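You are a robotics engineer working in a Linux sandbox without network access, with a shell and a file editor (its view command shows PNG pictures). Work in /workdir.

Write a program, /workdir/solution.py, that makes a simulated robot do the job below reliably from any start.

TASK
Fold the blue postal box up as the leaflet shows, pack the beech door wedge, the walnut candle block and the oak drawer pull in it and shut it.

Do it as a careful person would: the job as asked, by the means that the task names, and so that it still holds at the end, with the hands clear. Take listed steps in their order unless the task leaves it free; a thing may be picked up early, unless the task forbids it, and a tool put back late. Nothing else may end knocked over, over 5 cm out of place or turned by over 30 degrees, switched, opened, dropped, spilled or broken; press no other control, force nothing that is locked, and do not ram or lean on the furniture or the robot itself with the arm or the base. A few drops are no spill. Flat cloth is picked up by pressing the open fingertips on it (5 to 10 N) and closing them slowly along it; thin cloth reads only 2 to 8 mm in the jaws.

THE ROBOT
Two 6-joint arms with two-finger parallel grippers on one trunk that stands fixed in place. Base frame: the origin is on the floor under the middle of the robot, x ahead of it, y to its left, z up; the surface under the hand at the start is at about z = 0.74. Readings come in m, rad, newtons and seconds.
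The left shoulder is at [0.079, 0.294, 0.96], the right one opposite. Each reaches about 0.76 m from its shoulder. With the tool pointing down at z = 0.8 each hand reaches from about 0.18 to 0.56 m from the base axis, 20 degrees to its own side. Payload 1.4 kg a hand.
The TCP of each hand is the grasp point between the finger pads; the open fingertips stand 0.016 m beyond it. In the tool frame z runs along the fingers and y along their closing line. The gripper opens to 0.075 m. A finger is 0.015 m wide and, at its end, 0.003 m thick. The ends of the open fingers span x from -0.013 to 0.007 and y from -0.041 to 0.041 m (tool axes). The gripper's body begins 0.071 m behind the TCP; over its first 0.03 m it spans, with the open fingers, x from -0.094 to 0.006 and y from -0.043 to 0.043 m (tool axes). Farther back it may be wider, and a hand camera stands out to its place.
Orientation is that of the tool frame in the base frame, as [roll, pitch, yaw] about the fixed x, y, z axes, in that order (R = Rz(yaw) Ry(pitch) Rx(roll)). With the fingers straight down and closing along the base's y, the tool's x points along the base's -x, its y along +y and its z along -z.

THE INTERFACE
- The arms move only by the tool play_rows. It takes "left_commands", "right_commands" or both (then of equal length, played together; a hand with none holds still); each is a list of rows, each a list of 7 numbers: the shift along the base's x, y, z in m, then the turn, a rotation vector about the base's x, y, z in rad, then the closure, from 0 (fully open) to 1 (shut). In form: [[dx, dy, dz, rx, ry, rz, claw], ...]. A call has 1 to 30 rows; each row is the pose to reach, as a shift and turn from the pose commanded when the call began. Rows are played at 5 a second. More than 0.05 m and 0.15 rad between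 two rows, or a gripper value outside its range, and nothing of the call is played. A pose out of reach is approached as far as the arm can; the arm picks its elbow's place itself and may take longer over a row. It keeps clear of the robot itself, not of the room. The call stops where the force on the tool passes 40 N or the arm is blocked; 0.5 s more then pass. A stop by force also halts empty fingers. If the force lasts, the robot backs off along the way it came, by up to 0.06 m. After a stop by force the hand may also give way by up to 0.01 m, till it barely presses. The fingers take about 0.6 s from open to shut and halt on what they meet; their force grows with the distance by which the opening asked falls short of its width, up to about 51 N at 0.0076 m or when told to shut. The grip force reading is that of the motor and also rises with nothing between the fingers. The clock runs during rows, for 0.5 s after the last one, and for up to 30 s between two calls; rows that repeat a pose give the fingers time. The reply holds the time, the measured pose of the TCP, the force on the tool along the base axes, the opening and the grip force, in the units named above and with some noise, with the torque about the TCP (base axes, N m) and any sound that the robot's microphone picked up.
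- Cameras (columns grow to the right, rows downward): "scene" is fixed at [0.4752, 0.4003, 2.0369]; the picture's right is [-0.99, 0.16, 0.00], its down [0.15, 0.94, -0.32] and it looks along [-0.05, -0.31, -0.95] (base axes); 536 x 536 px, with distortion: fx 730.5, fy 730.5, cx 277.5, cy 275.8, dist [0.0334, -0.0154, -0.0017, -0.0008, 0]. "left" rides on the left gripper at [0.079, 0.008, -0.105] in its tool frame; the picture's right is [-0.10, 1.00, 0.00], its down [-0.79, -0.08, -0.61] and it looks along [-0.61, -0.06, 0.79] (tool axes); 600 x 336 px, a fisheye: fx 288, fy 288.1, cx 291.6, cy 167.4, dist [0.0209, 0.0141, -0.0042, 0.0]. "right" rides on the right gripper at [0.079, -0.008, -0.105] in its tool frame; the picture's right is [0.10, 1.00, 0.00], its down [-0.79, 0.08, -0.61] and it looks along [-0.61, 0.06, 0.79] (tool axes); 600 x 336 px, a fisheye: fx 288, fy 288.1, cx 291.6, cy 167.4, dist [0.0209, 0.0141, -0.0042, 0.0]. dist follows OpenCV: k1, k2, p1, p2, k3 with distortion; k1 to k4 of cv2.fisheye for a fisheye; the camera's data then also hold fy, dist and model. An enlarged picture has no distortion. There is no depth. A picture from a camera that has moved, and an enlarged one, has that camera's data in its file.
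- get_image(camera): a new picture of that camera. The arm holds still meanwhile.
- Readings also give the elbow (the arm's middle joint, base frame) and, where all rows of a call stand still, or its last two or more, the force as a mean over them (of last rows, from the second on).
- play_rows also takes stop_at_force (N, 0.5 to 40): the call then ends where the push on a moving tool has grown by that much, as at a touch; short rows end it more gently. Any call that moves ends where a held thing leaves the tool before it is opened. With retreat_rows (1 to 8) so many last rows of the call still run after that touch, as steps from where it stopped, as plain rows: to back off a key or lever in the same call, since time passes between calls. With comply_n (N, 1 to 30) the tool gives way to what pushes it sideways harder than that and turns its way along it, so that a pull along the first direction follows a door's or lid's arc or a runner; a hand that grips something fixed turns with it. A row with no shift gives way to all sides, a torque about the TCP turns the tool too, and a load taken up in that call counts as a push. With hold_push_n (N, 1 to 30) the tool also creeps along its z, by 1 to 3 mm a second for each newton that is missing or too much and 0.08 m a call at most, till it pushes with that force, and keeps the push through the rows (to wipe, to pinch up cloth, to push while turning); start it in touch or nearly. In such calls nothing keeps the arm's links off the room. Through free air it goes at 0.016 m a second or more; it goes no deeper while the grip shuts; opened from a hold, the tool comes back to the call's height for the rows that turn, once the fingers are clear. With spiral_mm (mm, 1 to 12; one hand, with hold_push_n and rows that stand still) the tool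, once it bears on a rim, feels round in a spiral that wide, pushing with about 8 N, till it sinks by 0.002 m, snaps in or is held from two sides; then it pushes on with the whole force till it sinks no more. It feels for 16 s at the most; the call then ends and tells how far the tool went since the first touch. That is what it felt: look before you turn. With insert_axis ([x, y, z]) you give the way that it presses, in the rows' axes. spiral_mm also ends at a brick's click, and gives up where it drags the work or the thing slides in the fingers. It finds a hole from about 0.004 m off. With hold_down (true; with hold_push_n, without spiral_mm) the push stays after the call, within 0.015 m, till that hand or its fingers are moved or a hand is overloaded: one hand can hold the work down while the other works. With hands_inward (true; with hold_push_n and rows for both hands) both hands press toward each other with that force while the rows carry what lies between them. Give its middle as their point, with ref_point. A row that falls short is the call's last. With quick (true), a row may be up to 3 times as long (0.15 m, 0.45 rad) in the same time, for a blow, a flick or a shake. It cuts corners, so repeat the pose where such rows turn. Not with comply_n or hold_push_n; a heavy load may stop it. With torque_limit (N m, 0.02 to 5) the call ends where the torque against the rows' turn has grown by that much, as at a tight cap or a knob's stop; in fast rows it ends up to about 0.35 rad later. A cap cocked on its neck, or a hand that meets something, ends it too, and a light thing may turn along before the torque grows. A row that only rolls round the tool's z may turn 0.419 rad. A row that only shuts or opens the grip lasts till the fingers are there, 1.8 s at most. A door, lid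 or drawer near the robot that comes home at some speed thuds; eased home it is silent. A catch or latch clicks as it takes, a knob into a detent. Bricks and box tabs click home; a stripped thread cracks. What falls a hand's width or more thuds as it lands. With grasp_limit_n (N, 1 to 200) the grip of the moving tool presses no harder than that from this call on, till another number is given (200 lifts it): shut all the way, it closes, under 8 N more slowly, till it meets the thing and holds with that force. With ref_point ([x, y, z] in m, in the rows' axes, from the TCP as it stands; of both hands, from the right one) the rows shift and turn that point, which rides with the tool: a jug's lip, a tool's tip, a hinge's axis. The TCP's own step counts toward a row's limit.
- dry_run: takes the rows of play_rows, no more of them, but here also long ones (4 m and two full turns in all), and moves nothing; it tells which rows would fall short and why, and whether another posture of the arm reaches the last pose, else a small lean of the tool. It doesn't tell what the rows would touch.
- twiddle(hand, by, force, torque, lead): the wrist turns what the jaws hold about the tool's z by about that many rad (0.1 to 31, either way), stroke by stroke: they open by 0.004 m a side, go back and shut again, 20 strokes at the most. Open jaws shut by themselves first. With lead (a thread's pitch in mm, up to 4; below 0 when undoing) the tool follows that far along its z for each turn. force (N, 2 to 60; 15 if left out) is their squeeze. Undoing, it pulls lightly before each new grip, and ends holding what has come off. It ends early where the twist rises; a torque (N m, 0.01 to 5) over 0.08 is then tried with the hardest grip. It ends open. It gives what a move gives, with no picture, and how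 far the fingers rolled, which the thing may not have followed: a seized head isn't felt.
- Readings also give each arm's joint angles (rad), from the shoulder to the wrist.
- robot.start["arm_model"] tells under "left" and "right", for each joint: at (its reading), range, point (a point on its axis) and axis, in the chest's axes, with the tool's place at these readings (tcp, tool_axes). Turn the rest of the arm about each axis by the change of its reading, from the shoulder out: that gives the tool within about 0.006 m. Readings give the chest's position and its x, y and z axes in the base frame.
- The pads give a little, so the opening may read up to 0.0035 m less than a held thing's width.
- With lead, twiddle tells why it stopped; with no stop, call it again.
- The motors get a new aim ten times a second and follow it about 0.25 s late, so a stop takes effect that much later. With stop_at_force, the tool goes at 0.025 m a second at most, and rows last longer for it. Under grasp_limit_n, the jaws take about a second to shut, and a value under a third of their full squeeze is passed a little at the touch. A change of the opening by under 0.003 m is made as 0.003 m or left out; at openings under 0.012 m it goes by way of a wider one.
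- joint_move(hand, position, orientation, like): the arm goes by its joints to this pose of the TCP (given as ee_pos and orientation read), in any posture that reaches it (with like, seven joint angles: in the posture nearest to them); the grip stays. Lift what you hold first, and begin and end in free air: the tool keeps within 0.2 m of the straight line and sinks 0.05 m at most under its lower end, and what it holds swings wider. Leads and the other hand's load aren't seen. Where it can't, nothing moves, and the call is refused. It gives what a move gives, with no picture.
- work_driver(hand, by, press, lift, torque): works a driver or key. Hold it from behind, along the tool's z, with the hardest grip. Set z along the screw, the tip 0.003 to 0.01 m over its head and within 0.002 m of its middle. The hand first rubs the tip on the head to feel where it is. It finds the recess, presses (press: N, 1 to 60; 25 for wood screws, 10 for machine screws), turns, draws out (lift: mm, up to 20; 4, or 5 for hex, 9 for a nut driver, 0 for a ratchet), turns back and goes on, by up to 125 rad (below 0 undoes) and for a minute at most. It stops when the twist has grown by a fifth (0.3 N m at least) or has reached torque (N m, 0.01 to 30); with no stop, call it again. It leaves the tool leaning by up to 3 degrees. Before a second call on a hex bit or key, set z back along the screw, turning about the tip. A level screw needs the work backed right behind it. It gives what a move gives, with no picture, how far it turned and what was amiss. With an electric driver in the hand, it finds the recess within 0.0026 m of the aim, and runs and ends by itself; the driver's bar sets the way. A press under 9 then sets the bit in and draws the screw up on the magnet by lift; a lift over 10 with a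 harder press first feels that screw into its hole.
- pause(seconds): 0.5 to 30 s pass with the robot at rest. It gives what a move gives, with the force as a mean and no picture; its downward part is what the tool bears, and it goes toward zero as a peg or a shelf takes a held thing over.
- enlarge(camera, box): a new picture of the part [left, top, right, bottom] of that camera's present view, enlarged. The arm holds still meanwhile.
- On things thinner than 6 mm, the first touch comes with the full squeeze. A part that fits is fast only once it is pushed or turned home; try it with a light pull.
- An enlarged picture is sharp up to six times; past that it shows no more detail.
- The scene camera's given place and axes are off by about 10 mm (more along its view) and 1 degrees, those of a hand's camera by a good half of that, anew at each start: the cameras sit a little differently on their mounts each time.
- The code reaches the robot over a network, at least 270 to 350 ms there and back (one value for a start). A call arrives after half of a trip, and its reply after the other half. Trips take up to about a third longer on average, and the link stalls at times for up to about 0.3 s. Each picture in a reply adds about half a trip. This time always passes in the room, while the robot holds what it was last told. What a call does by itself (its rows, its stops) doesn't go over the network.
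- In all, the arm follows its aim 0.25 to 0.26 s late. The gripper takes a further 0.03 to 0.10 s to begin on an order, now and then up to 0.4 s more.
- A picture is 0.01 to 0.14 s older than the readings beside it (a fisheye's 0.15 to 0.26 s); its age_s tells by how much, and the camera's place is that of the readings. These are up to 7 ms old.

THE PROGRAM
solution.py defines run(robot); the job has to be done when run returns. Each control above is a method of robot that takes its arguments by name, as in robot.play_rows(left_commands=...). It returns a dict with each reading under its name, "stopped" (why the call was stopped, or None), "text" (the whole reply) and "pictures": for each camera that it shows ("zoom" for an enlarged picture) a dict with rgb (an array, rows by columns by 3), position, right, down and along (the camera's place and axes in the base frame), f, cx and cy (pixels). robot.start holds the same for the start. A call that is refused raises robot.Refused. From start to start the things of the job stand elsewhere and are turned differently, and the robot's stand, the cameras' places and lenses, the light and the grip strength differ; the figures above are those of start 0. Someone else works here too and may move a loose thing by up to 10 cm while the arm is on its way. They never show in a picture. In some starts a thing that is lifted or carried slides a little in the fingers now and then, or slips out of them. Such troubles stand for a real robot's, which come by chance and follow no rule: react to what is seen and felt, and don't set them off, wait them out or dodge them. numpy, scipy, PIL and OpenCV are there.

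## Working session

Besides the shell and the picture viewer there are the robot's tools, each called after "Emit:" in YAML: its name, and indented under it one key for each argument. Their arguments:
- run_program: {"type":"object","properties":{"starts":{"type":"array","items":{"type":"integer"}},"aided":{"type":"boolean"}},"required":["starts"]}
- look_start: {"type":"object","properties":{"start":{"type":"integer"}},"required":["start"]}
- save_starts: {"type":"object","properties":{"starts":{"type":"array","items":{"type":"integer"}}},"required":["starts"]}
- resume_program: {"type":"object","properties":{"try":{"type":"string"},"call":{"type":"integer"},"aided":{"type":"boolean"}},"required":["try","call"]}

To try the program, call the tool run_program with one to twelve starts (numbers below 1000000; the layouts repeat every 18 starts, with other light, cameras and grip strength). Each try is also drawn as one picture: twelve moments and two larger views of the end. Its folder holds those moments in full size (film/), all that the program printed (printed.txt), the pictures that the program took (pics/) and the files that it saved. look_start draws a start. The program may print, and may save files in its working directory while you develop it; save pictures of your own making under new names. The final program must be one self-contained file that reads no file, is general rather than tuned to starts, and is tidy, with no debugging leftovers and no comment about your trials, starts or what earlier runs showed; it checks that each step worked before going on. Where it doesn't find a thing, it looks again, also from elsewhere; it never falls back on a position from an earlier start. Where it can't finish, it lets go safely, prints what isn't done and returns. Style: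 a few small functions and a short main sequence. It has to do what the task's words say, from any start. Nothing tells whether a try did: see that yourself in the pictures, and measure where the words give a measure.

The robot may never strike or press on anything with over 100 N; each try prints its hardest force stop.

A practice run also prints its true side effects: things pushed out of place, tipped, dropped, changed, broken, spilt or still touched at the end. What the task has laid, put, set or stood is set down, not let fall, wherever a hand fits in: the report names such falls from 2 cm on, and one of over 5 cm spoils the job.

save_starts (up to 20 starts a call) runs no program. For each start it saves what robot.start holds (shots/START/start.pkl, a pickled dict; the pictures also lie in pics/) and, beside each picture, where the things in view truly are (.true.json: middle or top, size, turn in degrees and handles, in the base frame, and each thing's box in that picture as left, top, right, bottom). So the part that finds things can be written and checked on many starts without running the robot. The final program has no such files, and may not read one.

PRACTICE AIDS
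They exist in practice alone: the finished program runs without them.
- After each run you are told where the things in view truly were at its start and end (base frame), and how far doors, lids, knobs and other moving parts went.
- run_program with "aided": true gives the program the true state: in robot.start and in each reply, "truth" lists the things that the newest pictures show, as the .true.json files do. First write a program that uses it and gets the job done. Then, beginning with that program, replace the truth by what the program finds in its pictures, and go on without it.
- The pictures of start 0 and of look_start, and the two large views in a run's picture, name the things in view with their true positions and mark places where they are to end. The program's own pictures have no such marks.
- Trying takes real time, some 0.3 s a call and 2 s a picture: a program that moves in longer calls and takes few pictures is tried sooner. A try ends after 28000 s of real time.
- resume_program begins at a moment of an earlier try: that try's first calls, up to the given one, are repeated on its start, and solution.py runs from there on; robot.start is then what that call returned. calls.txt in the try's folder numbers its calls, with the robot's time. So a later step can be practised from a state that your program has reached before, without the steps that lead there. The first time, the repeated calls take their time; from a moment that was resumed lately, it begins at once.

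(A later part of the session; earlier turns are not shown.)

```bash
cd /workdir; cat src/d_box.py src/f_move.py
```

```text
# ---------------------------------------------------------------- the box

def mirrored(half):
    return half + [(-u, v) for u, v in half[::-1]]


def box_panels():
    """Name: (parent, a point of the crease, outward direction, outline), flat, from the floor's middle.

    u runs across the blank and v toward the lid; the figures are in mm."""
    panels = {
        "floor": (None, (0, 0), (0, 1), mirrored([(86.5, -81.5), (86.5, 81.5)])),
        "front": ("floor", (0, -81.5), (0, -1), mirrored([(88, -132.3), (88, -81.5)])),
        "rim": ("front", (0, -132.3), (0, -1), mirrored([(84, -139.2), (84, -132.3)])),
        "inner": ("rim", (0, -139.2), (0, -1), mirrored([(80.9, -188.3), (83.7, -139.2)])),
        "back": ("floor", (0, 81.5), (0, 1), mirrored([(86.4, 81.5), (86.4, 132.5)])),
        "lid": ("back", (0, 132.5), (0, 1), mirrored([(82.5, 132.5), (82.5, 285.3)])),
        "flap": ("lid", (0, 285.3), (0, 1), mirrored([(77, 285.3), (65.5, 327.5)]))}
    ear = [(89.8, 78.5), (135.6, 78.5), (135.6, 118), (125.9, 137.3), (89.8, 137.3)]
    wing = [(82, 138.4), (89.5, 139.7), (98.5, 145.6), (106.5, 154), (116, 168.6), (124.6, 185.6),
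            (124.6, 261.7), (82, 278)]
    for s, tag in ((1, "+"), (-1, "-")):
        wall = [(86.5, -78.5), (137.4, -78.5), (137.4, 78.5), (86.5, 78.5)]
        panels["side" + tag] = ("floor", (86.5 * s, 0), (s, 0), [(u * s, v) for u, v in wall][::s])
        panels["wing" + tag] = ("lid", (82 * s, 0), (s, 0), [(u * s, v) for u, v in wing][::s])
        for e, end in ((1, "back ear"), (-1, "front ear")):
            panels[end + tag] = ("side" + tag, (0, 78.5 * e), (0, e), [(u * s, v * e) for u, v in ear][::s * e])
    return {name: (parent, np.r_[np.array(at) / 1e3, CARD / 2], np.r_[out, 0.0], np.array(outline) / 1e3)
            for name, (parent, at, out, outline) in panels.items()}


PANELS = box_panels()


class Box:
    """Where the box stands and how far each crease is folded."""

    def __init__(self, T, angles=None):
        self.T, self.angles = T, dict.fromkeys(PANELS, 0.0) | (angles or {})

    def frame(self, name):
        """Takes points of the flat blank's panel to where they are now."""
        parent, at, out, _ = PANELS[name]
        if parent is None:
            return self.T
        R = turn(np.cross(out, Z) * self.angles[name])
        return self.frame(parent) @ pose(R, at - R @ at)

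    def frames(self):
        return np.array([self.frame(name) for name in PANELS])

    def folded(self, angles):
        return Box(self.T, self.angles | angles)

    def crease(self, name):
        """The frame of a panel's crease in that of the box: x leads on into the unfolded panel, z to the inside."""
        parent, at, out, _ = PANELS[name]
        return inv(self.T) @ self.frame(parent) @ pose(np.c_[out, np.cross(Z, out), Z], at)

    def corners(self, names=PANELS):
        """Of these panels, in the box's frame."""
        local = Box(np.eye(4), self.angles)
        return np.vstack([apply(local.frame(n), np.c_[PANELS[n][3], 0 * PANELS[n][3][:, 0]]) for n in names])

    def blocks(self, names=PANELS):
        """Blocks round those of these panels that don't lie on the table."""
        blocks = [(self.frame(n), np.r_[PANELS[n][3].min(0), 0], np.r_[PANELS[n][3].max(0), CARD]) for n in names]
        return [(T, low, high) for T, low, high in blocks if T[2, 2] < 0.99 or T[2, 3] > TABLE + 0.01]


def depth(name):
    """How far a panel reaches from its crease."""
    _, at, out, outline = PANELS[name]
    return ((outline - at[:2]) @ out[:2]).max()


def family(name):
    """A panel and all that hang on it."""
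    return [name] + [n for child, panel in PANELS.items() if panel[0] == name for n in family(child)]


def edge_points(name, step=0.005):
    """Points round a flat panel, the outward direction at each, and whether the card is cut there."""
    outline, found = np.pad(PANELS[name][3], ((0, 0), (0, 1))), []
    creases = [panel[1:3] for other, panel in PANELS.items() if panel[0] and name in (other, panel[0])]
    for a, b in zip(outline, np.roll(outline, -1, 0)):
        count, along = int((np.linalg.norm(b - a) - 0.001) / step), unit(b - a)
        cut = not any(abs((a - at) @ out) + abs((b - at) @ out) < 0.002 for at, out in creases)
        for p in (a + b) / 2 + np.outer(np.arange(count) - (count - 1) / 2, along * step):
            if not (p[1] < -0.188 and 0.028 < abs(p[0]) < 0.067):       # the tabs stand out here
                found.append(np.r_[p, np.cross(along, Z), cut])
    return np.array(found)


def bounds(name):
    """The half planes whose common part is a flat panel."""
    outline = PANELS[name][3]
    normals = unit(np.roll(outline, -1, 0) - outline)[:, ::-1] * [1, -1]
    return np.resize(np.c_[normals, (normals * outline).sum(1)], (8, 3))


NAMES = list(PANELS)
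EDGES = np.vstack([edge_points(name) for name in NAMES])
OWNERS = np.concatenate([[k] * len(edge_points(name)) for k, name in enumerate(NAMES)])
BOUNDS = np.array([bounds(name) for name in NAMES])
MOVES = np.array([[name in family(crease) for crease in NAMES[1:]] for name in NAMES])


# ---------------------------------------------------------------- moving

def between(A, B, fractions):
    s = np.asarray(fractions)[:, None]
    return pose(turn(s * turn_of(B[:3, :3] @ A[:3, :3].T)) @ A[:3, :3], A[:3, 3] + s * (B[:3, 3] - A[:3, 3]))


def timed(poses, forces, speed):
    """Poses a row apart along a way through the given ones, and their places among those.

    A repeated pose lasts a row, and a force is built up gently."""
    lengths = [max(np.linalg.norm(B[:3, 3] - A[:3, 3]) / speed, np.linalg.norm(turn_of(B[:3, :3] @ A[:3, :3].T))
                   / min(0.55, 8 * speed), 0.2 * np.allclose(A, B), 1e-6) for A, B in zip(poses, poses[1:])]
    marks = np.r_[0, np.cumsum(np.maximum(lengths, np.diff(np.sqrt(np.linalg.norm(forces, axis=1) + 1)) / 2.5))]
    steps = np.r_[np.ones(int(np.ceil(marks[-1] * 5 - 0.4))), 0.4]
    times = np.cumsum(steps) / steps.sum() * marks[-1]
    places = np.interp(times, marks, np.arange(len(poses)))
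    legs = np.minimum(places.astype(int), len(lengths) - 1)
    return np.array([between(poses[k], poses[k + 1], [s - k])[0] for k, s in zip(legs, places)]), places


def resampled(values, places):
    return np.array([np.interp(places, np.arange(len(values)), column) for column in np.transpose(values)]).T


class Hands:
    """Both arms, moved in true coordinates."""

    def __init__(self, robot):
        self.robot = robot
        self.arms = self.left, self.right = Arm(robot.start, "left"), Arm(robot.start, "right")
        self.clicks, self.astray = 0, set()

    def take(self, reply):
        for arm in self.arms:
            arm.take(reply)
        self.clicks += str(reply.get("heard", "")).count("click")
        return reply

    def play(self, paths, claws=None, pushes=None, **options):
        """Plays joint paths, a row for each entry, for one arm or both."""
        count = max(len(path) for path in paths.values())
        plans = {}
        for arm, path in paths.items():
            index = np.minimum(np.arange(count), len(path) - 1)
            path = np.asarray(path)[index]
            push = np.broadcast_to((pushes or {}).get(arm, 0.0), (index[-1] + 1, 6))[index]
            aims = np.clip(arm.aims(path) + arm.strain(path, push), *(arm.range + [.004, -.004]).T)
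            arm.goal, arm.push = path[-1], push[-1]
            plans[arm] = np.c_[aims, np.broadcast_to((claws or {}).get(arm, arm.claw), index[-1] + 1)[index].clip(0, 1)]
        return self.send(plans, **options)

    def send(self, plans, **options):
        plans = spaced(plans)
        for first in range(0, len(next(iter(plans.values()))), 30):
            part = {arm: plan[first:first + 30] for arm, plan in plans.items()}
            rows = {arm.side + "_commands": arm.rows(plan[:, :6], plan[:, 6]) for arm, plan in part.items()}
            reply = self.take(self.robot.play_rows(**rows, **options))
            for arm, plan in part.items():
                arm.aim, arm.claw = plan[-1, :6], plan[-1, 6]
            if reply["stopped"] or "out of reach" in reply["text"]:
                self.astray = set(self.arms)
            if reply["stopped"]:
                for arm in self.arms:
                    arm.rest()
                break
        return reply

    def line(self, arm, poses, speed=0.12, width=None, push=np.zeros(3), rest=1, hold=0, **options):
        """Takes the fingertips along straight lines through poses, with an opening and a push at each.

        With hold, the other hand presses down that hard, and against the push."""
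        claw = arm.claw if width is None else 1 - np.asarray(width) / JAW
        extras = np.c_[np.broadcast_to(claw, len(poses)), np.broadcast_to(wrench(push), (len(poses), 6))]
        extras = np.vstack([np.r_[arm.claw, arm.push], extras])
        steps, places = timed([arm.tip(arm.goal), *poses], extras[:, 1:4], speed)
        (path, margin), extras = arm.solve(steps), resampled(extras, places)
        if margin[-1] < -0.02:
            raise Failed("a hand can't reach")
        index = np.minimum(np.arange(len(path) + rest), len(path) - 1)
        paths, pushes = {arm: path[index]}, {arm: extras[index, 1:]}
        if hold:
            other = self.other(arm)
            paths[other], pushes[other] = other.goal + 0 * paths[arm], wrench(pushes[arm][:, :3] * [-0.6, -0.6, 0] - hold * Z)
        return self.play(paths, {arm: extras[index, 0]}, pushes, **options)

    def together(self, ends):
        """Takes both hands at once along short lines, each to a pose with an opening and a push."""
        shares = np.array([0.2, 0.4, 0.6, 0.8, 1, 1])
        return self.play({arm: arm.solve(between(arm.tip(arm.goal), T, shares))[0] for arm, (T, _, _) in ends.items()},
                         {arm: 1 - width / JAW for arm, (_, width, _) in ends.items()},
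                         {arm: arm.push + np.outer(shares, push - arm.push) for arm, (_, _, push) in ends.items()})

    def grip(self, arm, width, **options):
        """Opens or shuts the fingers of a hand that stands still."""
        return self.send({arm: np.tile(np.r_[arm.aim, 1 - np.clip(width / JAW, 0, 1)], (2, 1))}, **options)

    def withdraw(self, arm, by):
        """Takes a hand back from what it touches."""
        T = arm.tip()
        self.line(arm, [T, raised(T, 0.005), backed(raised(T, 0.005), by)], 0.1)

    def swing(self, ways, widths=None):
        """Takes arms through free air by their joints, together, through the given joint angles."""
        ways = {arm: np.vstack([arm.goal, way]) for arm, way in ways.items()}
        fine = np.linspace(0, len(next(iter(ways.values()))) - 1, 121)
        seconds = 1e-6
        for arm, way in ways.items():
            T = arm.read(resampled(way, fine))
            seconds = np.maximum(seconds, np.maximum(
                np.linalg.norm(np.diff(T[:, :3, 3], axis=0), axis=1) / 0.2,
                np.linalg.norm(turn_of(T[1:, :3, :3] @ np.swapaxes(T[:-1, :3, :3], 1, 2)), axis=1) / 0.65))
        steps = np.r_[0.6, np.ones(int(seconds.sum() * 5)), 0.5, 0.2, 0]
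        places = np.interp(np.cumsum(steps) / steps.sum() * seconds.sum(), np.r_[0, np.cumsum(seconds)], fine)
        reply = self.play({arm: resampled(way, places) for arm, way in ways.items()},
                          {arm: 1 - width / JAW for arm, width in (widths or {}).items()})
        if reply["stopped"] and "left the tool" not in reply["stopped"]:
            raise Failed("an arm was stopped on its way")
        for arm in ways:
            self.restate(arm)

    def restate(self, arm):
        """After a stop, tells a hand in free air its aim outright, as the rows only count on from the last one."""
        if arm in self.astray:
            T = arm.read(arm.aim) @ pose(p=-TIP * Z)
            self.take(self.robot.joint_move(hand=arm.side, position=T[:3, 3].tolist(), like=np.insert(arm.aim, 2, 0).tolist(),
                                            orientation=Rotation.from_matrix(T[:3, :3]).as_euler("xyz").tolist()))
            self.astray.remove(arm)

    def other(self, arm):
        return self.left if arm is self.right else self.right

    def settle(self, arm, T, within=0.001, tries=3):
        """Corrects the hand's place in free air till it is within so much of the pose."""
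        for _ in range(tries):
            if np.linalg.norm(arm.tip()[:3, 3] - T[:3, 3]) < within:
                break
            self.send({arm: np.tile(np.r_[arm.nudged(arm.solve(T)[0]), arm.claw], (2, 1))})

    def wait(self, seconds):
        self.take(self.robot.pause(seconds=seconds))

    def picture(self, camera):
        return self.take(self.robot.get_image(camera=camera))["pictures"][camera]

    def enlarged(self, box):
        return self.take(self.robot.enlarge(camera="scene", box=[int(edge) for edge in box]))["pictures"]["zoom"]


def spaced(plans):
    """Puts rows in between wherever a step would be too long for the robot."""
    plans = {arm: np.vstack([np.r_[arm.aim, arm.claw], plan]) for arm, plan in plans.items()}
    need = 0
    for arm, plan in plans.items():
        T = arm.read(plan[:, :6]) @ pose(p=-TIP * Z)
        need = np.maximum.reduce([need + 0 * plan[1:, 0], np.linalg.norm(np.diff(T[:, :3, 3], axis=0), axis=1) / 0.047,
                                  np.linalg.norm(turn_of(T[1:, :3, :3] @ np.swapaxes(T[:-1, :3, :3], 1, 2)), axis=1) / 0.144])
    at = np.concatenate([k + np.arange(1, n + 1) / n for k, n in enumerate(need.astype(int) + 1)])
    return {arm: resampled(plan, at) for arm, plan in plans.items()}
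```

```bash
cd /workdir; cat src/k_fold.py
```

```text
# ---------------------------------------------------------------- side walls, wings and flap

# For each kind of panel: how far it is bent (degrees), for how long (s), and at what angle it must rest at least.
FOLDS = {"side": (162, 12, 82), "ear": (158, 4, 77), "wing": (165, 5, 92), "flap": (100, 0.5, 42)}


def kind(name):
    return name.strip("+-").split()[-1]


def sprung(angle):
    """Where a crease comes to rest that was bent so far."""
    return 0.57 * (angle - rad(12))


def fold_each(bench, names, task_of, fold):
    """Folds panels till they stay up, always the one within the best reach first."""
    for _ in range(3 * len(names)):
        names = [name for name in names if bench.box.angles[name] < rad(FOLDS[kind(name)][2])]
        if not names:
            return
        tasks = [task_of(bench.box, name) for name in names]
        fold(bench, bench.plan(max(tasks, key=lambda task: bench.plan_at(bench.box.T, task).room)))
    raise Failed("a panel doesn't stay up")


class Nip:
    """The jaws stand across a crease: the inner finger pins the card, the outer one takes the panel up and over."""

    def __init__(self, name, yaw, pitch, along):
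        self.name, self.yaw, self.pitch, self.along = name, yaw, pitch, along

    def stroke(self, box, back, rolls, widths, press=0, lift=0, inward=0, height=0, squeeze=0, speed=0.05):
        """The inner finger stands so far back from the crease, and the hand rolls about its tip."""
        rolls, widths, press, lift, inward, height = np.broadcast_arrays(*map(np.atleast_1d, (rolls, widths, press, lift, inward, height)))
        none = np.zeros(len(rolls))
        R = leaning(self.yaw + none, np.pi + none, rolls) @ about(1, self.pitch)
        points = np.c_[none - back, none + self.along, CARD / 2 + height + corner_drop(R) + 0.002 * np.sin(rolls).clip(0)]
        pushes = np.c_[-inward, none, lift - press, none, -(press + lift) * widths / 2 * np.cos(rolls), none]
        return stroke(box.crease(self.name), R, points, widths, pushes, speed, -X)._replace(widths=widths - squeeze)


def nip_task(box, name):
    middle, aside = (0.225 * box.crease(name)[1, 1], 0.02) if kind(name) == "wing" else (0, 0.04)
    nips = [Nip(name, yaw, pitch, middle + along) for along in (0, aside, -aside) for yaw in (np.pi / 2, -np.pi / 2)
            for pitch in rad([0, 15, -15] if kind(name) == "side" else [0, 15, -15, 30, -30])]
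    return Task([Work([n.stroke(box, 0.025, 0, JAW, height=0.055), n.stroke(box, 0.025, rad([0, 30, 15]), [0.07, 0.06, 0.02], 28, 4, 4)],
                      None, None, abs(n.pitch) / 140, n) for n in nips], [name])


def nip_over(bench, arm, nip, back, roll):
    """Shuts the jaws on a raised panel till it is bent as far as its kind needs, and keeps it so."""
    bend, dwell, _ = FOLDS[kind(nip.name)]
    bend = rad(bend)
    last = max(back * np.cos(roll) + depth(nip.name) * np.cos(bend - roll) + 0.0015, back * np.sin(bend) / np.sin(bend - roll))
    widths = np.linspace(arm.width, min(last, arm.width), 5)[1:]
    rolls = np.interp(widths, [back, back + 0.02], [roll, roll if roll > 0.5 else roll / 2])
    bench.do(arm, nip.stroke(bench.box, back, rolls, widths, 25, inward=3, speed=0.02), grasp_limit_n=15)
    bench.hands.wait(dwell)
    bench.box.angles[nip.name] = sprung(bend)


def nip_once(bench, arm, nip):
    """Bends a panel a stage further: first by friction at its edge, then from below."""
    box, r, rest = bench.box, depth(nip.name), bench.box.angles[nip.name]
    flat, tilt = rest < rad(4), rad(-2.5)
    back = min(JAW - r * np.cos(rest) - 0.005, r + 0.004)
    log("NIP", nip.name, round(np.degrees(rest)), 12, 2, "toward %.2f" % ((box.T @ box.crease(nip.name))[:2, 0] @ unit((arm.tip()[:3, 3] - arm.foot)[:2])), "far %.2f" % np.linalg.norm((arm.tip()[:3, 3] - arm.foot)[:2]), "pitch %.0f" % np.degrees(nip.pitch))
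    edge, roll = back + r * np.cos(rest), np.arctan2(0.013, back)
    bench.expect(nip.name, 2 * rest + rad(8), rest - rad(6), rad(112))
    bench.do(arm, chain(nip.stroke(box, back, tilt, JAW, height=[0.012, 0.005]),
                        nip.stroke(box, back, tilt, [JAW, edge, edge, edge], [3, 6, 14, 21], [-1, -3, -3, -3]),
                        nip.stroke(box, back, tilt, edge, 25, -3 * flat, np.linspace(0, 2, 4), squeeze=0.008)),
             grasp_limit_n=12 if flat else 10)
    if rest < rad(45):
        back = np.clip(arm.width + 0.001 - r * np.cos(rest), back - 0.008, back)
        rolls = np.linspace(0, 5.8 * r if flat else rad(30), 4)
        widths = back * np.cos(rolls) + r * np.cos(np.arcsin(np.minimum(np.sin(rest) + back / r * np.sin(rolls), 0.8)))
        bench.do(arm, nip.stroke(box, back, rolls, widths, 28, [2, 5, 4, 4], 2, squeeze=0.011, speed=0.03))
        roll = rolls[-1]
    if rest > rad(32):
        nip_over(bench, arm, nip, back, roll)
    widths = np.minimum(arm.width + np.array([0.005, 0.03, JAW, JAW]), JAW)
    bench.do(arm, chain(nip.stroke(box, back, roll * np.array([1, 1, 0.5, 0]), widths, [24, 15, 10, 2]),
                        nip.stroke(box, back, 0, JAW, height=[0.004, 0.025])))
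    bench.look(arm)


def nip_up(bench, plan):
    """Raises a panel with one hand, till it stays up."""
    arm, nip = plan.arm, plan.work.how
    bench.begin(plan)
    for _ in range(7):
        if bench.box.angles[nip.name] < rad(FOLDS[kind(nip.name)][2]):
            nip_once(bench, arm, nip)
    bench.hands.line(arm, [raised(arm.tip(arm.goal), 0.035)], grasp_limit_n=200)


# ---------------------------------------------------------------- the ears

class Ear:
    """The jaws stand astride an ear and turn with it about its crease, up to the angle last."""

    def __init__(self, name, flip, lean, last):
        self.name, self.flip, self.lean, self.last = name, flip, lean, last

    def stroke(self, box, angles, width, height=0.032, slack=0):
        """With slack, the jaws allow for the side wall's leaning out."""
        side = "side" + self.name[-1]
        frame = box.folded({side: np.pi / 2}).crease(self.name)
        out = arc(1, angles) @ frame[:3, :3].T
        yaw = azimuth(out * self.flip)
        points = frame[:3, 3] * [1, 1, 0] + (0.039 + 0.005 * self.flip) * out + np.multiply.outer(height + 0 * yaw, Z)
        points += np.multiply.outer(slack * 0.045 * np.cos(box.angles[side]), PANELS[side][2])
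        return Stroke(pose(upright(yaw) @ about(1, -(heading(yaw) @ self.lean)), points), width + 0 * yaw, wrench(0 * points), 0.07)

    def entering(self, box, above):
        return self.stroke(box, [box.angles[self.name]] * 2, 0.044, np.array([above, 0.032]), np.array([1, 0.7]))


def ear_task(box, name):
    side, end = 1 if name[-1] == "+" else -1, 1 if name[0] == "b" else -1
    holds = presses([[u, v, CARD] for u, v in ((-0.03 * side, -0.04 * end), (0, -0.11 * end), (0.05, -0.17), (-0.05, -0.17),
                                               (0.06, 0.18), (-0.06, 0.18), (0.06, 0.27), (-0.06, 0.27))])
    start, until = box.angles[name], rad(FOLDS["ear"][0])
    ears = [Ear(name, flip, lean, last) for last in (until, rad(144), rad(120), rad(95)) if last > min(1.75 * start + 0.3, until - 0.01)
            for flip in (1, -1) for lean in (0 * X, 0.3 * X, -0.3 * X, 0.3 * Y, -0.3 * Y)
            if last < until or lean[1] * end <= 0]      # leant over the crease, a finger would push the side wall out
    return Task([Work([ear.entering(box, 0.075), ear.stroke(box, np.linspace(start, ear.last, 7), 0.004),
                       ear.stroke(box, sprung(ear.last), 0.02, 0.075)], holds, -10 * Z,
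                      0.012 * (ear.last < rad(140)) + 0.01 * (until - ear.last) + 0.005 * np.linalg.norm(ear.lean), ear) for ear in ears],
                [name], [{name: angle} for angle in rad([45, 90, 135])])


def fold_ear(bench, plan):
    arm, ear = plan.arm, plan.work.how
    bench.begin(plan)
    box, start, rest = bench.box, bench.box.angles[ear.name], sprung(ear.last)
    bench.do(arm, ear.entering(box, 0.05))
    bench.expect(ear.name, rest, start - rad(6), rad(112))
    bench.hands.grip(arm, 0.0035)
    bench.do(arm, ear.stroke(box, np.linspace(start, ear.last, 12), 0.0035))
    bench.hands.wait(FOLDS["ear"][1])
    bench.do(arm, chain(ear.stroke(box, np.linspace(ear.last, rest, 6), np.linspace(0.0035, 0.016, 6)), ear.stroke(box, rest, 0.02, 0.075)))
    bench.end(plan)


# ---------------------------------------------------------------- raising the front wall

def behind_edge(front, bend, sink):
    """Where a fingertip stands behind the front wall's panels, so far under their far edge, in the frame of that wall's crease.

    The inner wall is turned by bend from the front wall."""
    slope = front + bend
    edge = arc(0.0508, front) + arc(0.0069, front + bend / 2) + arc(0.0491, slope) + arc(CARD / 2, slope - np.pi / 2)
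    return edge - arc(sink, np.maximum(slope, np.pi / 2))


def bend_of(box):
    return box.angles["rim"] + box.angles["inner"]


def expect_front(bench, likely, most):
    """Tells the next look where the front wall may rest; its top may have been bent, too."""
    bench.box.angles["front"] = likely
    bench.guesses = [{"front": front, "rim": bend} for front in np.arange(0, most, rad(2.2)) for bend in rad(np.arange(0, 41, 4))]


class Pad:
    """The pad of the outer finger at the far edge of the front wall's panels, in the frame of that wall's crease."""
    r, lift, press, until = 0.1068, 2.6, 11, rad(70)

    def __init__(self, R, along):
        self.R, self.along = R, along * Y

    def stroke(self, box, points, pushes=(0, 0, 0), speed=0.06):
        return stroke(box.crease("front"), self.R, points + self.along + corner_drop(self.R) * Z, 0.04, pushes, speed, X)

    def beside(self, *heights):
        return (self.r + 0.007) * X + np.outer(np.array(heights) - CARD / 2, Z)

    def lifting(self, box):
        """Lands beside the flat panels, presses on their edge and takes it up by friction."""
        up = rad([2, 10, 25, 45])
        pushes = arc(-self.press * np.array([1, 1, 0.7, 0.4]), 0.9 * up) + arc(self.lift * np.array([0.3, 0.8, 1, 1]), 0.9 * up + np.pi / 2)
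        return [self.stroke(box, self.beside(0.015, 0.004, 0, 0), np.outer([0, 0, -3, -4], Z), 0.05),
                self.stroke(box, self.beside(0, 0, 0) - 0.007 * X, [[-4, 0, -3], [-8, 0, -3], [-self.press, 0, -2]], 0.02),
                self.stroke(box, arc(self.r - 0.003, up) - CARD / 2 * Z, pushes, 0.04), self.stroke(box, self.beside(0.04))]

    def entering(self, box):
        """Gets under the raised edge."""
        return [self.stroke(box, self.beside(0.03, 0.003, 0.001), speed=0.06),
                self.stroke(box, self.beside(0.001, 0.001) - 0.007 * X, np.outer([-2, -self.lift - 1], X), 0.03)]

    def behind(self, box, fronts):
        """Where the pad's end is with the wall pushed to these angles, and its top giving way a little."""
        return behind_edge(fronts, bend_of(box) + rad(16), np.interp(fronts, rad([0, 30]), [0.007, 0.011]))

    def bending(self, box, fronts, offset=0):
        chords = fronts + bend_of(box) / 2 + rad(8)
        inward, onward = np.interp(chords, rad([10, 30, 55, 75]), [1.3, 1, 0.4, 0]), np.interp(chords, rad([35, 80]), [1.1, 0.7])
        return self.stroke(box, self.behind(box, fronts) + offset, self.lift * (arc(-inward, chords) + arc(onward, chords + np.pi / 2)))

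    def leaving(self, box):
        back = self.behind(box, np.linspace(self.until - rad(10), rad(17), 5))
        return self.stroke(box, np.vstack([back, back[-1] * X + (self.r + 0.025) * Z]), speed=0.08)


def front_task(box):
    frame, works = box.crease("front"), []
    for along in (0, 0.018, -0.018):
        holds = presses(apply(frame, [[-back, along + aside, CARD / 2] for back in (0.085, 0.11) for aside in (0, 0.018, -0.018)]))
        for yaw in (np.pi / 2, -np.pi / 2):
            for pitch in rad([0, 15, -15, 30, -30]):
                pad = Pad(leaning(yaw, 0, rad(5)) @ about(1, pitch), along)
                strokes = [pad.stroke(box, pad.beside(0.05)), pad.lifting(box)[2], pad.bending(box, rad([50, 70])), pad.leaving(box)]
                works.append(Work(strokes, holds, 0.6 * pad.press * frame[:3, 0] - 20 * Z, abs(pitch) / 140, pad))
    return Task(works, family("front"), [{"front": angle} for angle in rad([45, 60, 80])])


def break_front(bench, arm, pad):
    """Breaks the front wall's crease, so that a fingertip fits under the far edge."""
    for _ in range(5):
        if bench.box.angles["front"] + bend_of(bench.box) / 2 > rad(7):
            return
        expect_front(bench, rad(10), rad(24))
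        for s in pad.lifting(bench.box):
            bench.do(arm, s, hold=20)
        bench.look(arm)
    raise Failed("the front wall doesn't come up")


def raise_front(bench):
    """Bends the front wall up till it stays well off the table."""
    if bench.box.angles["front"] > rad(25):
        return
    plan = bench.plan(front_task(bench.box))
    arm, pad = plan.arm, plan.work.how
    bench.begin(plan)
    break_front(bench, arm, pad)
    box, offset = bench.box, np.zeros(3)
    fronts = np.linspace(box.angles["front"] - rad(6), pad.until, 5)
    expect_front(bench, sprung(pad.until), rad(46))
    for s in pad.entering(box):
        bench.do(arm, s, hold=HOLD)
    for step in np.c_[fronts[:-1], fronts[1:]]:
        bench.do(arm, pad.bending(box, step, offset), hold=HOLD)
        offset += 0.5 * (pad.behind(box, step)[1] - bench.place(arm, "front", 1)) * [1, 0, 1]
    bench.do(arm, pad.leaving(bench.box), hold=10)
    bench.end(plan)
    if bench.box.angles["front"] < rad(25):
        raise Failed("the front wall doesn't stay up")


# ---------------------------------------------------------------- rolling the inner wall over the ears

ROLLED = {name: rad(angle) for name, angle in (("front", 90), ("rim", 77), ("inner", 102), ("side+", 88), ("side-", 88),
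                                               ("front ear+", 90), ("front ear-", 90))}


class Roller:
    """The inner finger, which raises the front wall and rolls its top over the ears; the outer one backs the wall."""

    def __init__(self, R):
        self.R = R

    def stroke(self, box, points, widths=0.045, pushes=(0, 0, 0), speed=0.06, side=-X):
        return stroke(box.crease("front"), self.R, points + corner_drop(self.R) * Z, widths, pushes, speed, side)

    def centred(self, box, points, widths, pushes=(0, 0, 0), speed=0.06):
        return self.stroke(box, np.array(points), widths, pushes, speed, 0 * X)

    def on_top(self, bends, front=np.pi / 2):
        """Where the finger is with the inner wall turned so far from the front wall."""
        return behind_edge(front, bends, 0.018) + np.outer(np.interp(bends, rad([60, 120]), [0.003, 0]), X)

    def raising(self, box):
        """Comes down behind the wall and pushes it upright."""
        angles = np.linspace(box.angles["front"], np.pi / 2, 4)
        points = self.on_top(bend_of(box) + 0 * angles, angles)
        start = [[0.017, 0, 0.04], [0.017, 0, 0.002]] + np.maximum(arc(0.054, angles[0]) - points[0], 0) * X
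        return self.stroke(box, np.vstack([points[0] + start, points]), pushes=np.vstack([0 * X, 0 * X, arc(1.5, angles + np.pi / 2)]))

    def rolling(self, box, bends, offset=0):
        bends = np.atleast_1d(bends)
        points = self.on_top(bends)
        pushes = arc(-np.interp(bends, rad([30, 70]), [7, 5]), bends) - np.outer(np.interp(bends, rad([0, 50]), [3, 0]), Z)
        pushes[:, 0] = np.minimum(pushes[:, 0], 0)
        widths = np.interp(bends, rad([95, 115]), [0.012, 0.002]) - points[:, 0]
        return self.stroke(box, points + offset, np.where(bends < rad(80), 0.05, widths), pushes)

    def pinching(self, box):
        """Slides down the doubled wall and lets go slowly, so that the tabs drop into the mouths of their slots."""
        high, low = [-0.0035, 0, 0.02], [-0.0035, 0, 0.008]
        return [self.centred(box, [high] * 2, 0.004), self.centred(box, [high, low, low], 0.008, -8 * Z, 0.03),
                self.centred(box, [low] * 2, 0.0115), self.centred(box, [low] * 2, 0.015)]

    def pressing(self, box, along, force):
        top = np.array([-0.006, along, 0.054])
        return self.centred(box, top + np.outer([0.012, 0, 0, 0, 0, 0.012], Z), 0.003, np.outer([0, 2, force, force, 0, 0], -Z))


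def roll_task(box):
    holds = presses([[u, v, CARD] for v in (0.05, 0.11, 0.18, 0.26) for u in (0, 0.02, -0.02)])
    rollers = [Roller(upright(yaw) @ about(1, pitch)) for yaw in (np.pi / 2, -np.pi / 2) for pitch in rad([0, 15, -15, 30, -30])]
    return Task([Work([roller.raising(box), roller.rolling(box, rad([10, 60, 100, 175]))], holds, np.array([0, -4.2, -HOLD]),
                      abs(roller.R[2, 0]) / 140, roller) for roller in rollers],
                family("front"), [{"front": a, "rim": b, "inner": b} for a, b in rad([[45, 0], [90, 0], [90, 25], [90, 50]])])


def roll_over(bench, arm, roller):
    """Turns the inner wall down over the ears and pinches it upright."""
    box, bends = bench.box, rad(np.arange(181))
    offset, bend = np.zeros(3), bend_of(box)
    bench.do(arm, roller.raising(box), hold=HOLD)
    bench.guesses = [ROLLED] + [{"front": f, "rim": b, "inner": b} for f in rad(np.arange(36, 62, 3)) for b in rad(np.arange(0, 58, 3))]
    for _ in range(14):
        goal = min(bend + rad(25), rad(160))
        bench.do(arm, roller.rolling(box, goal, offset), hold=HOLD)
        place = bench.place(arm, "front", -1) * [1, 0, 1]
        offset += 0.5 * (roller.on_top(goal)[0] - place)
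        bend = bends[np.linalg.norm(roller.on_top(bends) - place, axis=1).argmin()]
        log("   bend", np.degrees(bend), "offset", offset * 1e3)
        if bend > rad(135):
            break
    bench.hands.grip(arm, 0.004)
    for s in roller.pinching(box):
        bench.do(arm, s, hold=10)
    wall = bench.place(arm, "front")
    bench.do(arm, roller.centred(box, [wall, wall * [1, 1, 0] + 0.075 * Z], 0.018), hold=10)
    bench.box = box.folded({name: ROLLED[name] for name in ("front", "rim", "inner")})
    bench.look(arm)


def roll_front(bench):
    """Rolls the front wall's top over the ears, and presses on it till both tabs have clicked home."""
    plan = bench.plan(roll_task(bench.box))
    arm, roller = plan.arm, plan.work.how
    bench.begin(plan)
    if bench.box.angles["front"] < rad(80):
        bench.hands.clicks = 0
        roll_over(bench, arm, roller)
    for along, force in ((0, 16), (0.045, 24), (-0.045, 24), (0, 30)):
        if bench.hands.clicks < 2 and bench.box.angles["front"] > rad(80):
            bench.do(arm, roller.pressing(bench.box, along, force), hold=10)
    bench.end(plan)
    if bench.hands.clicks < 2:
        raise Failed("the inner wall's tabs don't click home")
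```

```bash
cd /workdir; cat src/g_shape.py src/h_plan.py
```

```text
# ---------------------------------------------------------------- clearances

def beads(a, b, r0, r1, n):
    return np.linspace([*a, r0], [*b, r1], n) / 1e3


# Balls (x, y, z, radius) in the fingertips' frame that fill one finger and the rest of a hand.
FINGER = np.vstack([beads((3.5, 1, -2), (2, 4, -28), 2, 4.5, 3), beads((-3.5, 1, -2), (-22, 4, -28), 2, 4.5, 3),
                    beads((0, 7, -42), (-29, 7, -42), 7.5, 7, 2), beads((-4, 10, -57), (-46, 10, -57), 11, 10, 3),
                    beads((-5, 12, -74), (-85, 12, -76), 12, 11, 4)])
HAND = np.vstack([beads((-7, y, -95), (-79, y, -95), 17, 17, 4) for y in (-28, 0, 28)]
                 + [beads((-44, 0, -124), (-44, 0, -194), 31, 31, 3), beads((-82, 0, -117), (-82, 0, -117), 18, 18, 1),
                    beads((5, 0, -133), (55, 0, -133), 12, 12, 3), beads((85, 0, -130), (85, 0, -130), 21, 21, 1)])
EXTREMES = [3, 11, 14, 19]       # the balls of a hand that stand out farthest
TIPS = 12                        # so many of an arm's balls, the first ones, are meant to touch things
CHEST = (np.eye(4), np.array([-0.16, -0.46, 0.79]), np.array([0.169, 0.46, 0.848]))


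def hand_balls(width, T, load=Arm.load):
    """Middles and radii of the balls that fill a hand with its fingertips at T."""
    sides = np.tile([1, -1], len(FINGER))[:, None]
    hand = np.vstack([np.repeat(FINGER, 2, 0) * np.c_[sides ** 2, sides, sides ** 2, sides ** 2], HAND, load])
    spread = np.multiply.outer(width, np.vstack([sides * Y / 2, np.zeros((len(hand) - len(sides), 3))]))
    return apply(T, hand[:, :3] + spread), hand[:, 3]


def arm_balls(arm, q, width):
    """Middles and radii of the balls that fill an arm, but for its shoulder."""
    q = q + arm.error[0]
    shoulder, elbow, fore, wrist = np.moveaxis(arm.skeleton(q)[0][..., None, :], -3, 0)
    across = heading(arm.sign * q[..., :1] + np.pi / 2)
    up, out = np.cross(unit(fore - elbow), across), np.cross(unit(wrist - fore), across)
    s = np.linspace(0, 1, 6)[:, None]
    links = np.concatenate([shoulder + (elbow - shoulder) * s[3:], elbow + (fore - elbow) * s + 0.058 * (1 - s) * up,
                            (fore + wrist) / 2, wrist + 0.052 * out], -2)
    hand, radii = hand_balls(width, arm.read(q), arm.load)
    middles = np.concatenate([hand, links], -2)
    radii = np.r_[radii, np.array([35, 40, 45, 42, 38, 35, 33, 33, 36, 34, 37]) / 1e3]
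    return np.float32(apply(arm.footing(arm.error), middles)), np.float32(radii)


def gaps(balls, blocks):
    """How far each ball stays from the nearest of some blocks (pose, low corner, high corner)."""
    middles, radii = balls
    nearest = np.ones(middles.shape[:-1])
    for T, low, high in blocks:
        beyond = np.abs((middles - apply(T, (low + high) / 2)) @ T[:3, :3]) - (high - low) / 2
        nearest = np.minimum(nearest, np.sqrt((np.maximum(beyond, 0) ** 2).sum(-1)))
    return nearest - radii


def ball_gap(a, b):
    """How far two sets of balls stay apart."""
    square = (a[0] ** 2).sum(-1)[..., :, None] + (b[0] ** 2).sum(-1)[..., None, :] - 2 * a[0] @ np.swapaxes(b[0], -1, -2)
    return ((np.sqrt(np.abs(square)) - b[1]).min(-1) - a[1]).min(-1)


def over_table(balls):
    return balls[0][..., 2] - balls[1] - TABLE


# ---------------------------------------------------------------- planning

Stroke = namedtuple("Stroke", "poses widths pushes speed")      # of the fingertips, in the box's frame
Work = namedtuple("Work", "strokes holds press cost how")       # the other hand may press at one of the holds
Task = namedtuple("Task", "works moving states enough", defaults=((), 0.006))   # states: angles that moving panels pass
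Plan = namedtuple("Plan", "room arm work hold")                 # hold: the other hand's pose in the box's frame
AMPLE = 0.02                                                    # more room than this is no better
HOLD, HOVER = 15.0, 0.06                                        # the holding hand's push, and its height before
HOLD_TURNS = np.array([(yaw, toward, lean) for yaw in rad(np.arange(0, 360, 24)) for lean in rad([12, 30, 45])
                       for toward in rad(np.arange(0, 360, 30 if lean > 0.3 else 90))])


def stroke(frame, R, points, widths, pushes=(0, 0, 0), speed=0.08, side=np.zeros(3)):
    """The pad of the finger on that side (with none, the middle) goes through points of a frame."""
    points = np.atleast_2d(points)
    widths = np.broadcast_to(widths, len(points))
    aside = R[..., 1] * np.sign(R[..., 1] @ side)[..., None] * widths[:, None] / 2
    return Stroke(frame @ pose(R, points - aside), widths, wrench(pushes, frame[:3, :3]) + np.zeros((len(points), 6)), speed)


def chain(*strokes):
    return Stroke(*(np.concatenate([s[k] for s in strokes]) for k in range(3)), strokes[0].speed)


def arc(radius, angles, along=0.0):
    """Points round a crease, in its frame."""
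    angles = np.atleast_1d(angles)
    return np.c_[radius * np.cos(angles), along + 0 * angles, radius * np.sin(angles)]


def corner_drop(R):
    """How far the fingertips' lowest corner lies under their middle."""
    return 0.006 * np.abs(R[..., 2, 0])


def elbow_room(arm, T, width, push, things, panels):
    """The balls of an arm at some poses and at its aims for them, and the room that it has, in m or tens of rad."""
    q, margin = arm.solve(T)
    aim = q + arm.strain(q, push)
    balls, aimed = arm_balls(arm, q, width), arm_balls(arm, aim, width)
    margin = np.minimum.reduce([margin, arm.margin(aim), 2.25 - q[..., 2]])
    card = np.minimum(gaps(balls, panels), over_table(balls))[..., TIPS:].min(-1)
    give = np.linalg.norm(aimed[0][..., 0, :] - balls[0][..., 0, :], axis=-1)
    room = np.minimum.reduce([(margin - 0.03) / 10, card + 0.004, gaps(balls, things).min(-1) - 0.008,
                              gaps(aimed, [CHEST]).min(-1) - 0.008, (0.135 - give) / 2])
    return q, np.stack([balls[0], aimed[0]]), balls[1], room


def presses(points):
    """All the poses in which shut fingers may press on some points."""
    R = leaning(*HOLD_TURNS.T)
    return pose(R, np.array(points)[:, None] + corner_drop(R)[:, None] * Z).reshape(-1, 4, 4)


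def best_hold(arm, box, work, things, table, panels, swept):
    """The best of a work's holds, clear of the balls that the other arm sweeps."""
    down, press = box.T @ work.holds, work.press
    cost = 0.006 * (1 + down[:, 2, 2]) + np.linspace(0, 0.002, len(down))
    able = (arm.solve(down)[1] > 0.1) & (inside(table, down[:, :3, 3]) > 0.005)
    best = -1, None
    if not able.any():
        return best
    down, cost = down[able], cost[able]
    _, middles, radii, room = elbow_room(arm, np.stack([down, backed(down, HOVER)]), 0, [[box.T[:3, :3] @ press], [0 * Z]], things, panels)
    room = np.minimum(room.min(0), AMPLE) - cost
    for batch in np.array_split(np.argsort(-room), len(room) // 40 + 1):
        if room[batch[0]] <= best[0] + 0.001:
            break
        apart = np.minimum(ball_gap((middles[:, 0, batch], radii), swept).min(0),
                           ball_gap((middles[0, 1, batch], radii), [part[:len(radii)] for part in swept]))
        score = np.minimum(room[batch], apart - 0.02 - cost[batch])
        if score.max() > best[0]:
            best = score.max(), inv(box.T) @ down[batch[score.argmax()]]
    return best


def joined(works):
    """The poses, openings and pushes of each work, as arrays."""
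    return [np.array([np.concatenate([s[k] for s in work.strokes]) for work in works]) for k in range(3)]


def backing(table, T, pushes):
    """The room that the table's edge leaves to fingertips that press down hard."""
    return np.where(pushes[..., 2] < -10, (inside(table, T[..., :3, 3]) - 0.015) / 2, 1)


def hopes(arms, places, table, works):
    """For each place of the box, the most room that the joints, the table and the robot's chest leave to any of the works."""
    poses, widths, pushes = joined(works)
    best = np.full(len(places), -1.0)
    for arm in arms:
        T = places[:, None, None] @ poses
        q, margin = arm.solve(T)
        room = np.minimum((np.minimum(margin, 2.25 - q[..., 2]) - 0.03) / 10, backing(table, T, pushes))
        room = np.minimum(room, gaps((apply(T, HAND[EXTREMES, :3]), HAND[EXTREMES, 3]), [CHEST]).min(-1) - 0.008)
        best = np.maximum(best, (np.minimum(room.min(-1), AMPLE) - [work.cost for work in works]).max(-1))
    return best


def choose(arms, box, things, table, task):
    """The arm and the way of working that leave the most room, with a hold for the other hand if one is asked for."""
    works, standing = task.works, box.blocks(set(PANELS) - set(task.moving))
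    if not works:
        return Plan(-1, None, None, None)
    passing = standing + [block for angles in task.states for block in box.folded(angles).blocks(task.moving)]
    poses, widths, pushes = joined(works)
    options = []
    for arm in arms:
        q, middles, radii, room = elbow_room(arm, box.T @ poses, widths, wrench(pushes, box.T[:3, :3]), things, standing)
        room = np.minimum(room, backing(table, box.T @ poses, pushes)).min(1)
        room = np.minimum(room, AMPLE) - [work.cost for work in works] - (np.abs(np.diff(q, axis=1)).max((1, 2)) > 2)
        options += [(room[k], arm, work, middles[:, k], radii) for k, work in enumerate(works)]
    best = Plan(-1, None, None, None)
    for room, arm, work, middles, radii in sorted(options, key=lambda option: -option[0])[:12]:
        if room <= max(best.room + 0.002, -0.015):
            break
        hold = None
        if work.holds is not None:
            other = arms[1 - arms.index(arm)]
            held, hold = best_hold(other, box, work, things, table, passing, outstanding(middles, radii))
            room = min(room, held - work.cost)
        if room > best.room:
            best = Plan(room, arm, work, hold)
    return best


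def outstanding(middles, radii, count=7):
    """The balls of a few of an arm's postures, the first one first, that stand for all of them."""
    middles = middles.reshape(-1, len(radii), 3)
    picked = [0]
    for _ in range(count - 1):
        picked.append(np.abs(middles[:, None] - middles[picked]).max((2, 3)).min(1).argmax())
    return middles[picked].reshape(-1, 3), np.tile(radii, count)


def standby(arm):
    """Joint angles with the hand out of the way, on its own side."""
    return arm.solve(pose(upright(np.pi + arm.aside), arm.foot * [1, 1, 0] + 0.26 * heading(arm.aside) + 0.98 * Z))[0]


def route(arms, goals, widths, things, panels, rng):
    """Joint angles for both arms to pass through on the way to their goals, clear of all things and of each other."""
    ends = np.array([[arm.goal for arm in arms], [goals.get(arm, arm.goal) for arm in arms]])
    free = np.array([arm in goals for arm in arms])[:, None]
    away = np.array([standby(arm) for arm in arms])
    best = np.inf, None
    for spread in (0, 0.1, 0.2, 0.3, 0.4, 0.4, 0.6, 0.6):
        count = 60 if spread else 1
        share = np.sort(rng.uniform(-0.3, 1.3, (count, 2, 2, 1)), 1).clip(0, 1) if spread else np.reshape([.3, .6], (1, 2, 1, 1))
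        vias = ends[0] + share * (ends[1] - ends[0])
        vias += free * spread * (rng.uniform(0, 2, (count, 1, 2, 1)) ** 2 / 2 * (away - vias)
                                 + rng.normal(size=(count, 1, 2, 6)) * 0.6 - np.array([0, 1, 1, -2, 0, 0]) / 3)
        ways = np.concatenate([np.broadcast_to(ends[:1], (count, 1, 2, 6)), vias, np.broadcast_to(ends[1:], (count, 1, 2, 6))], 1)
        q = np.concatenate([np.linspace(ways[:, k], ways[:, k + 1], 9, axis=1) for k in range(3)], 1)
        balls = [arm_balls(arm, q[:, :, k], max(arm.width, widths.get(arm, 0))) for k, arm in enumerate(arms)]
        rooms = [ball_gap(*balls) - 0.02]
        for k, arm in enumerate(arms):
            rooms += [gaps(balls[k], things).min(-1) - 0.01, np.minimum(gaps(balls[k], panels), over_table(balls[k])).min(-1),
                      arm.margin(q[:, :, k]) / 5]
        rooms = np.array(rooms)
        lack = (np.minimum(np.minimum(rooms[..., :1], rooms[..., -1:]) - 0.003, 0.015) - rooms).max((0, 2)).clip(0)
        cost = 1000 * lack + (np.abs(np.diff(ways, axis=1)) * [2, 2, 1, 1, 1, 1]).max((2, 3)).sum(1)
        if cost.min() < best[0]:
            best = cost.min(), ways[cost.argmin()], lack[cost.argmin()]
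        if best[2] < 0.001:
            break
    log("route", spread, best[0], best[2])
    if best[2] > 0.012:
        raise Failed("no free way for the arms")
    return {arm: best[1][1:, k] for k, arm in enumerate(arms) if arm in goals}
```

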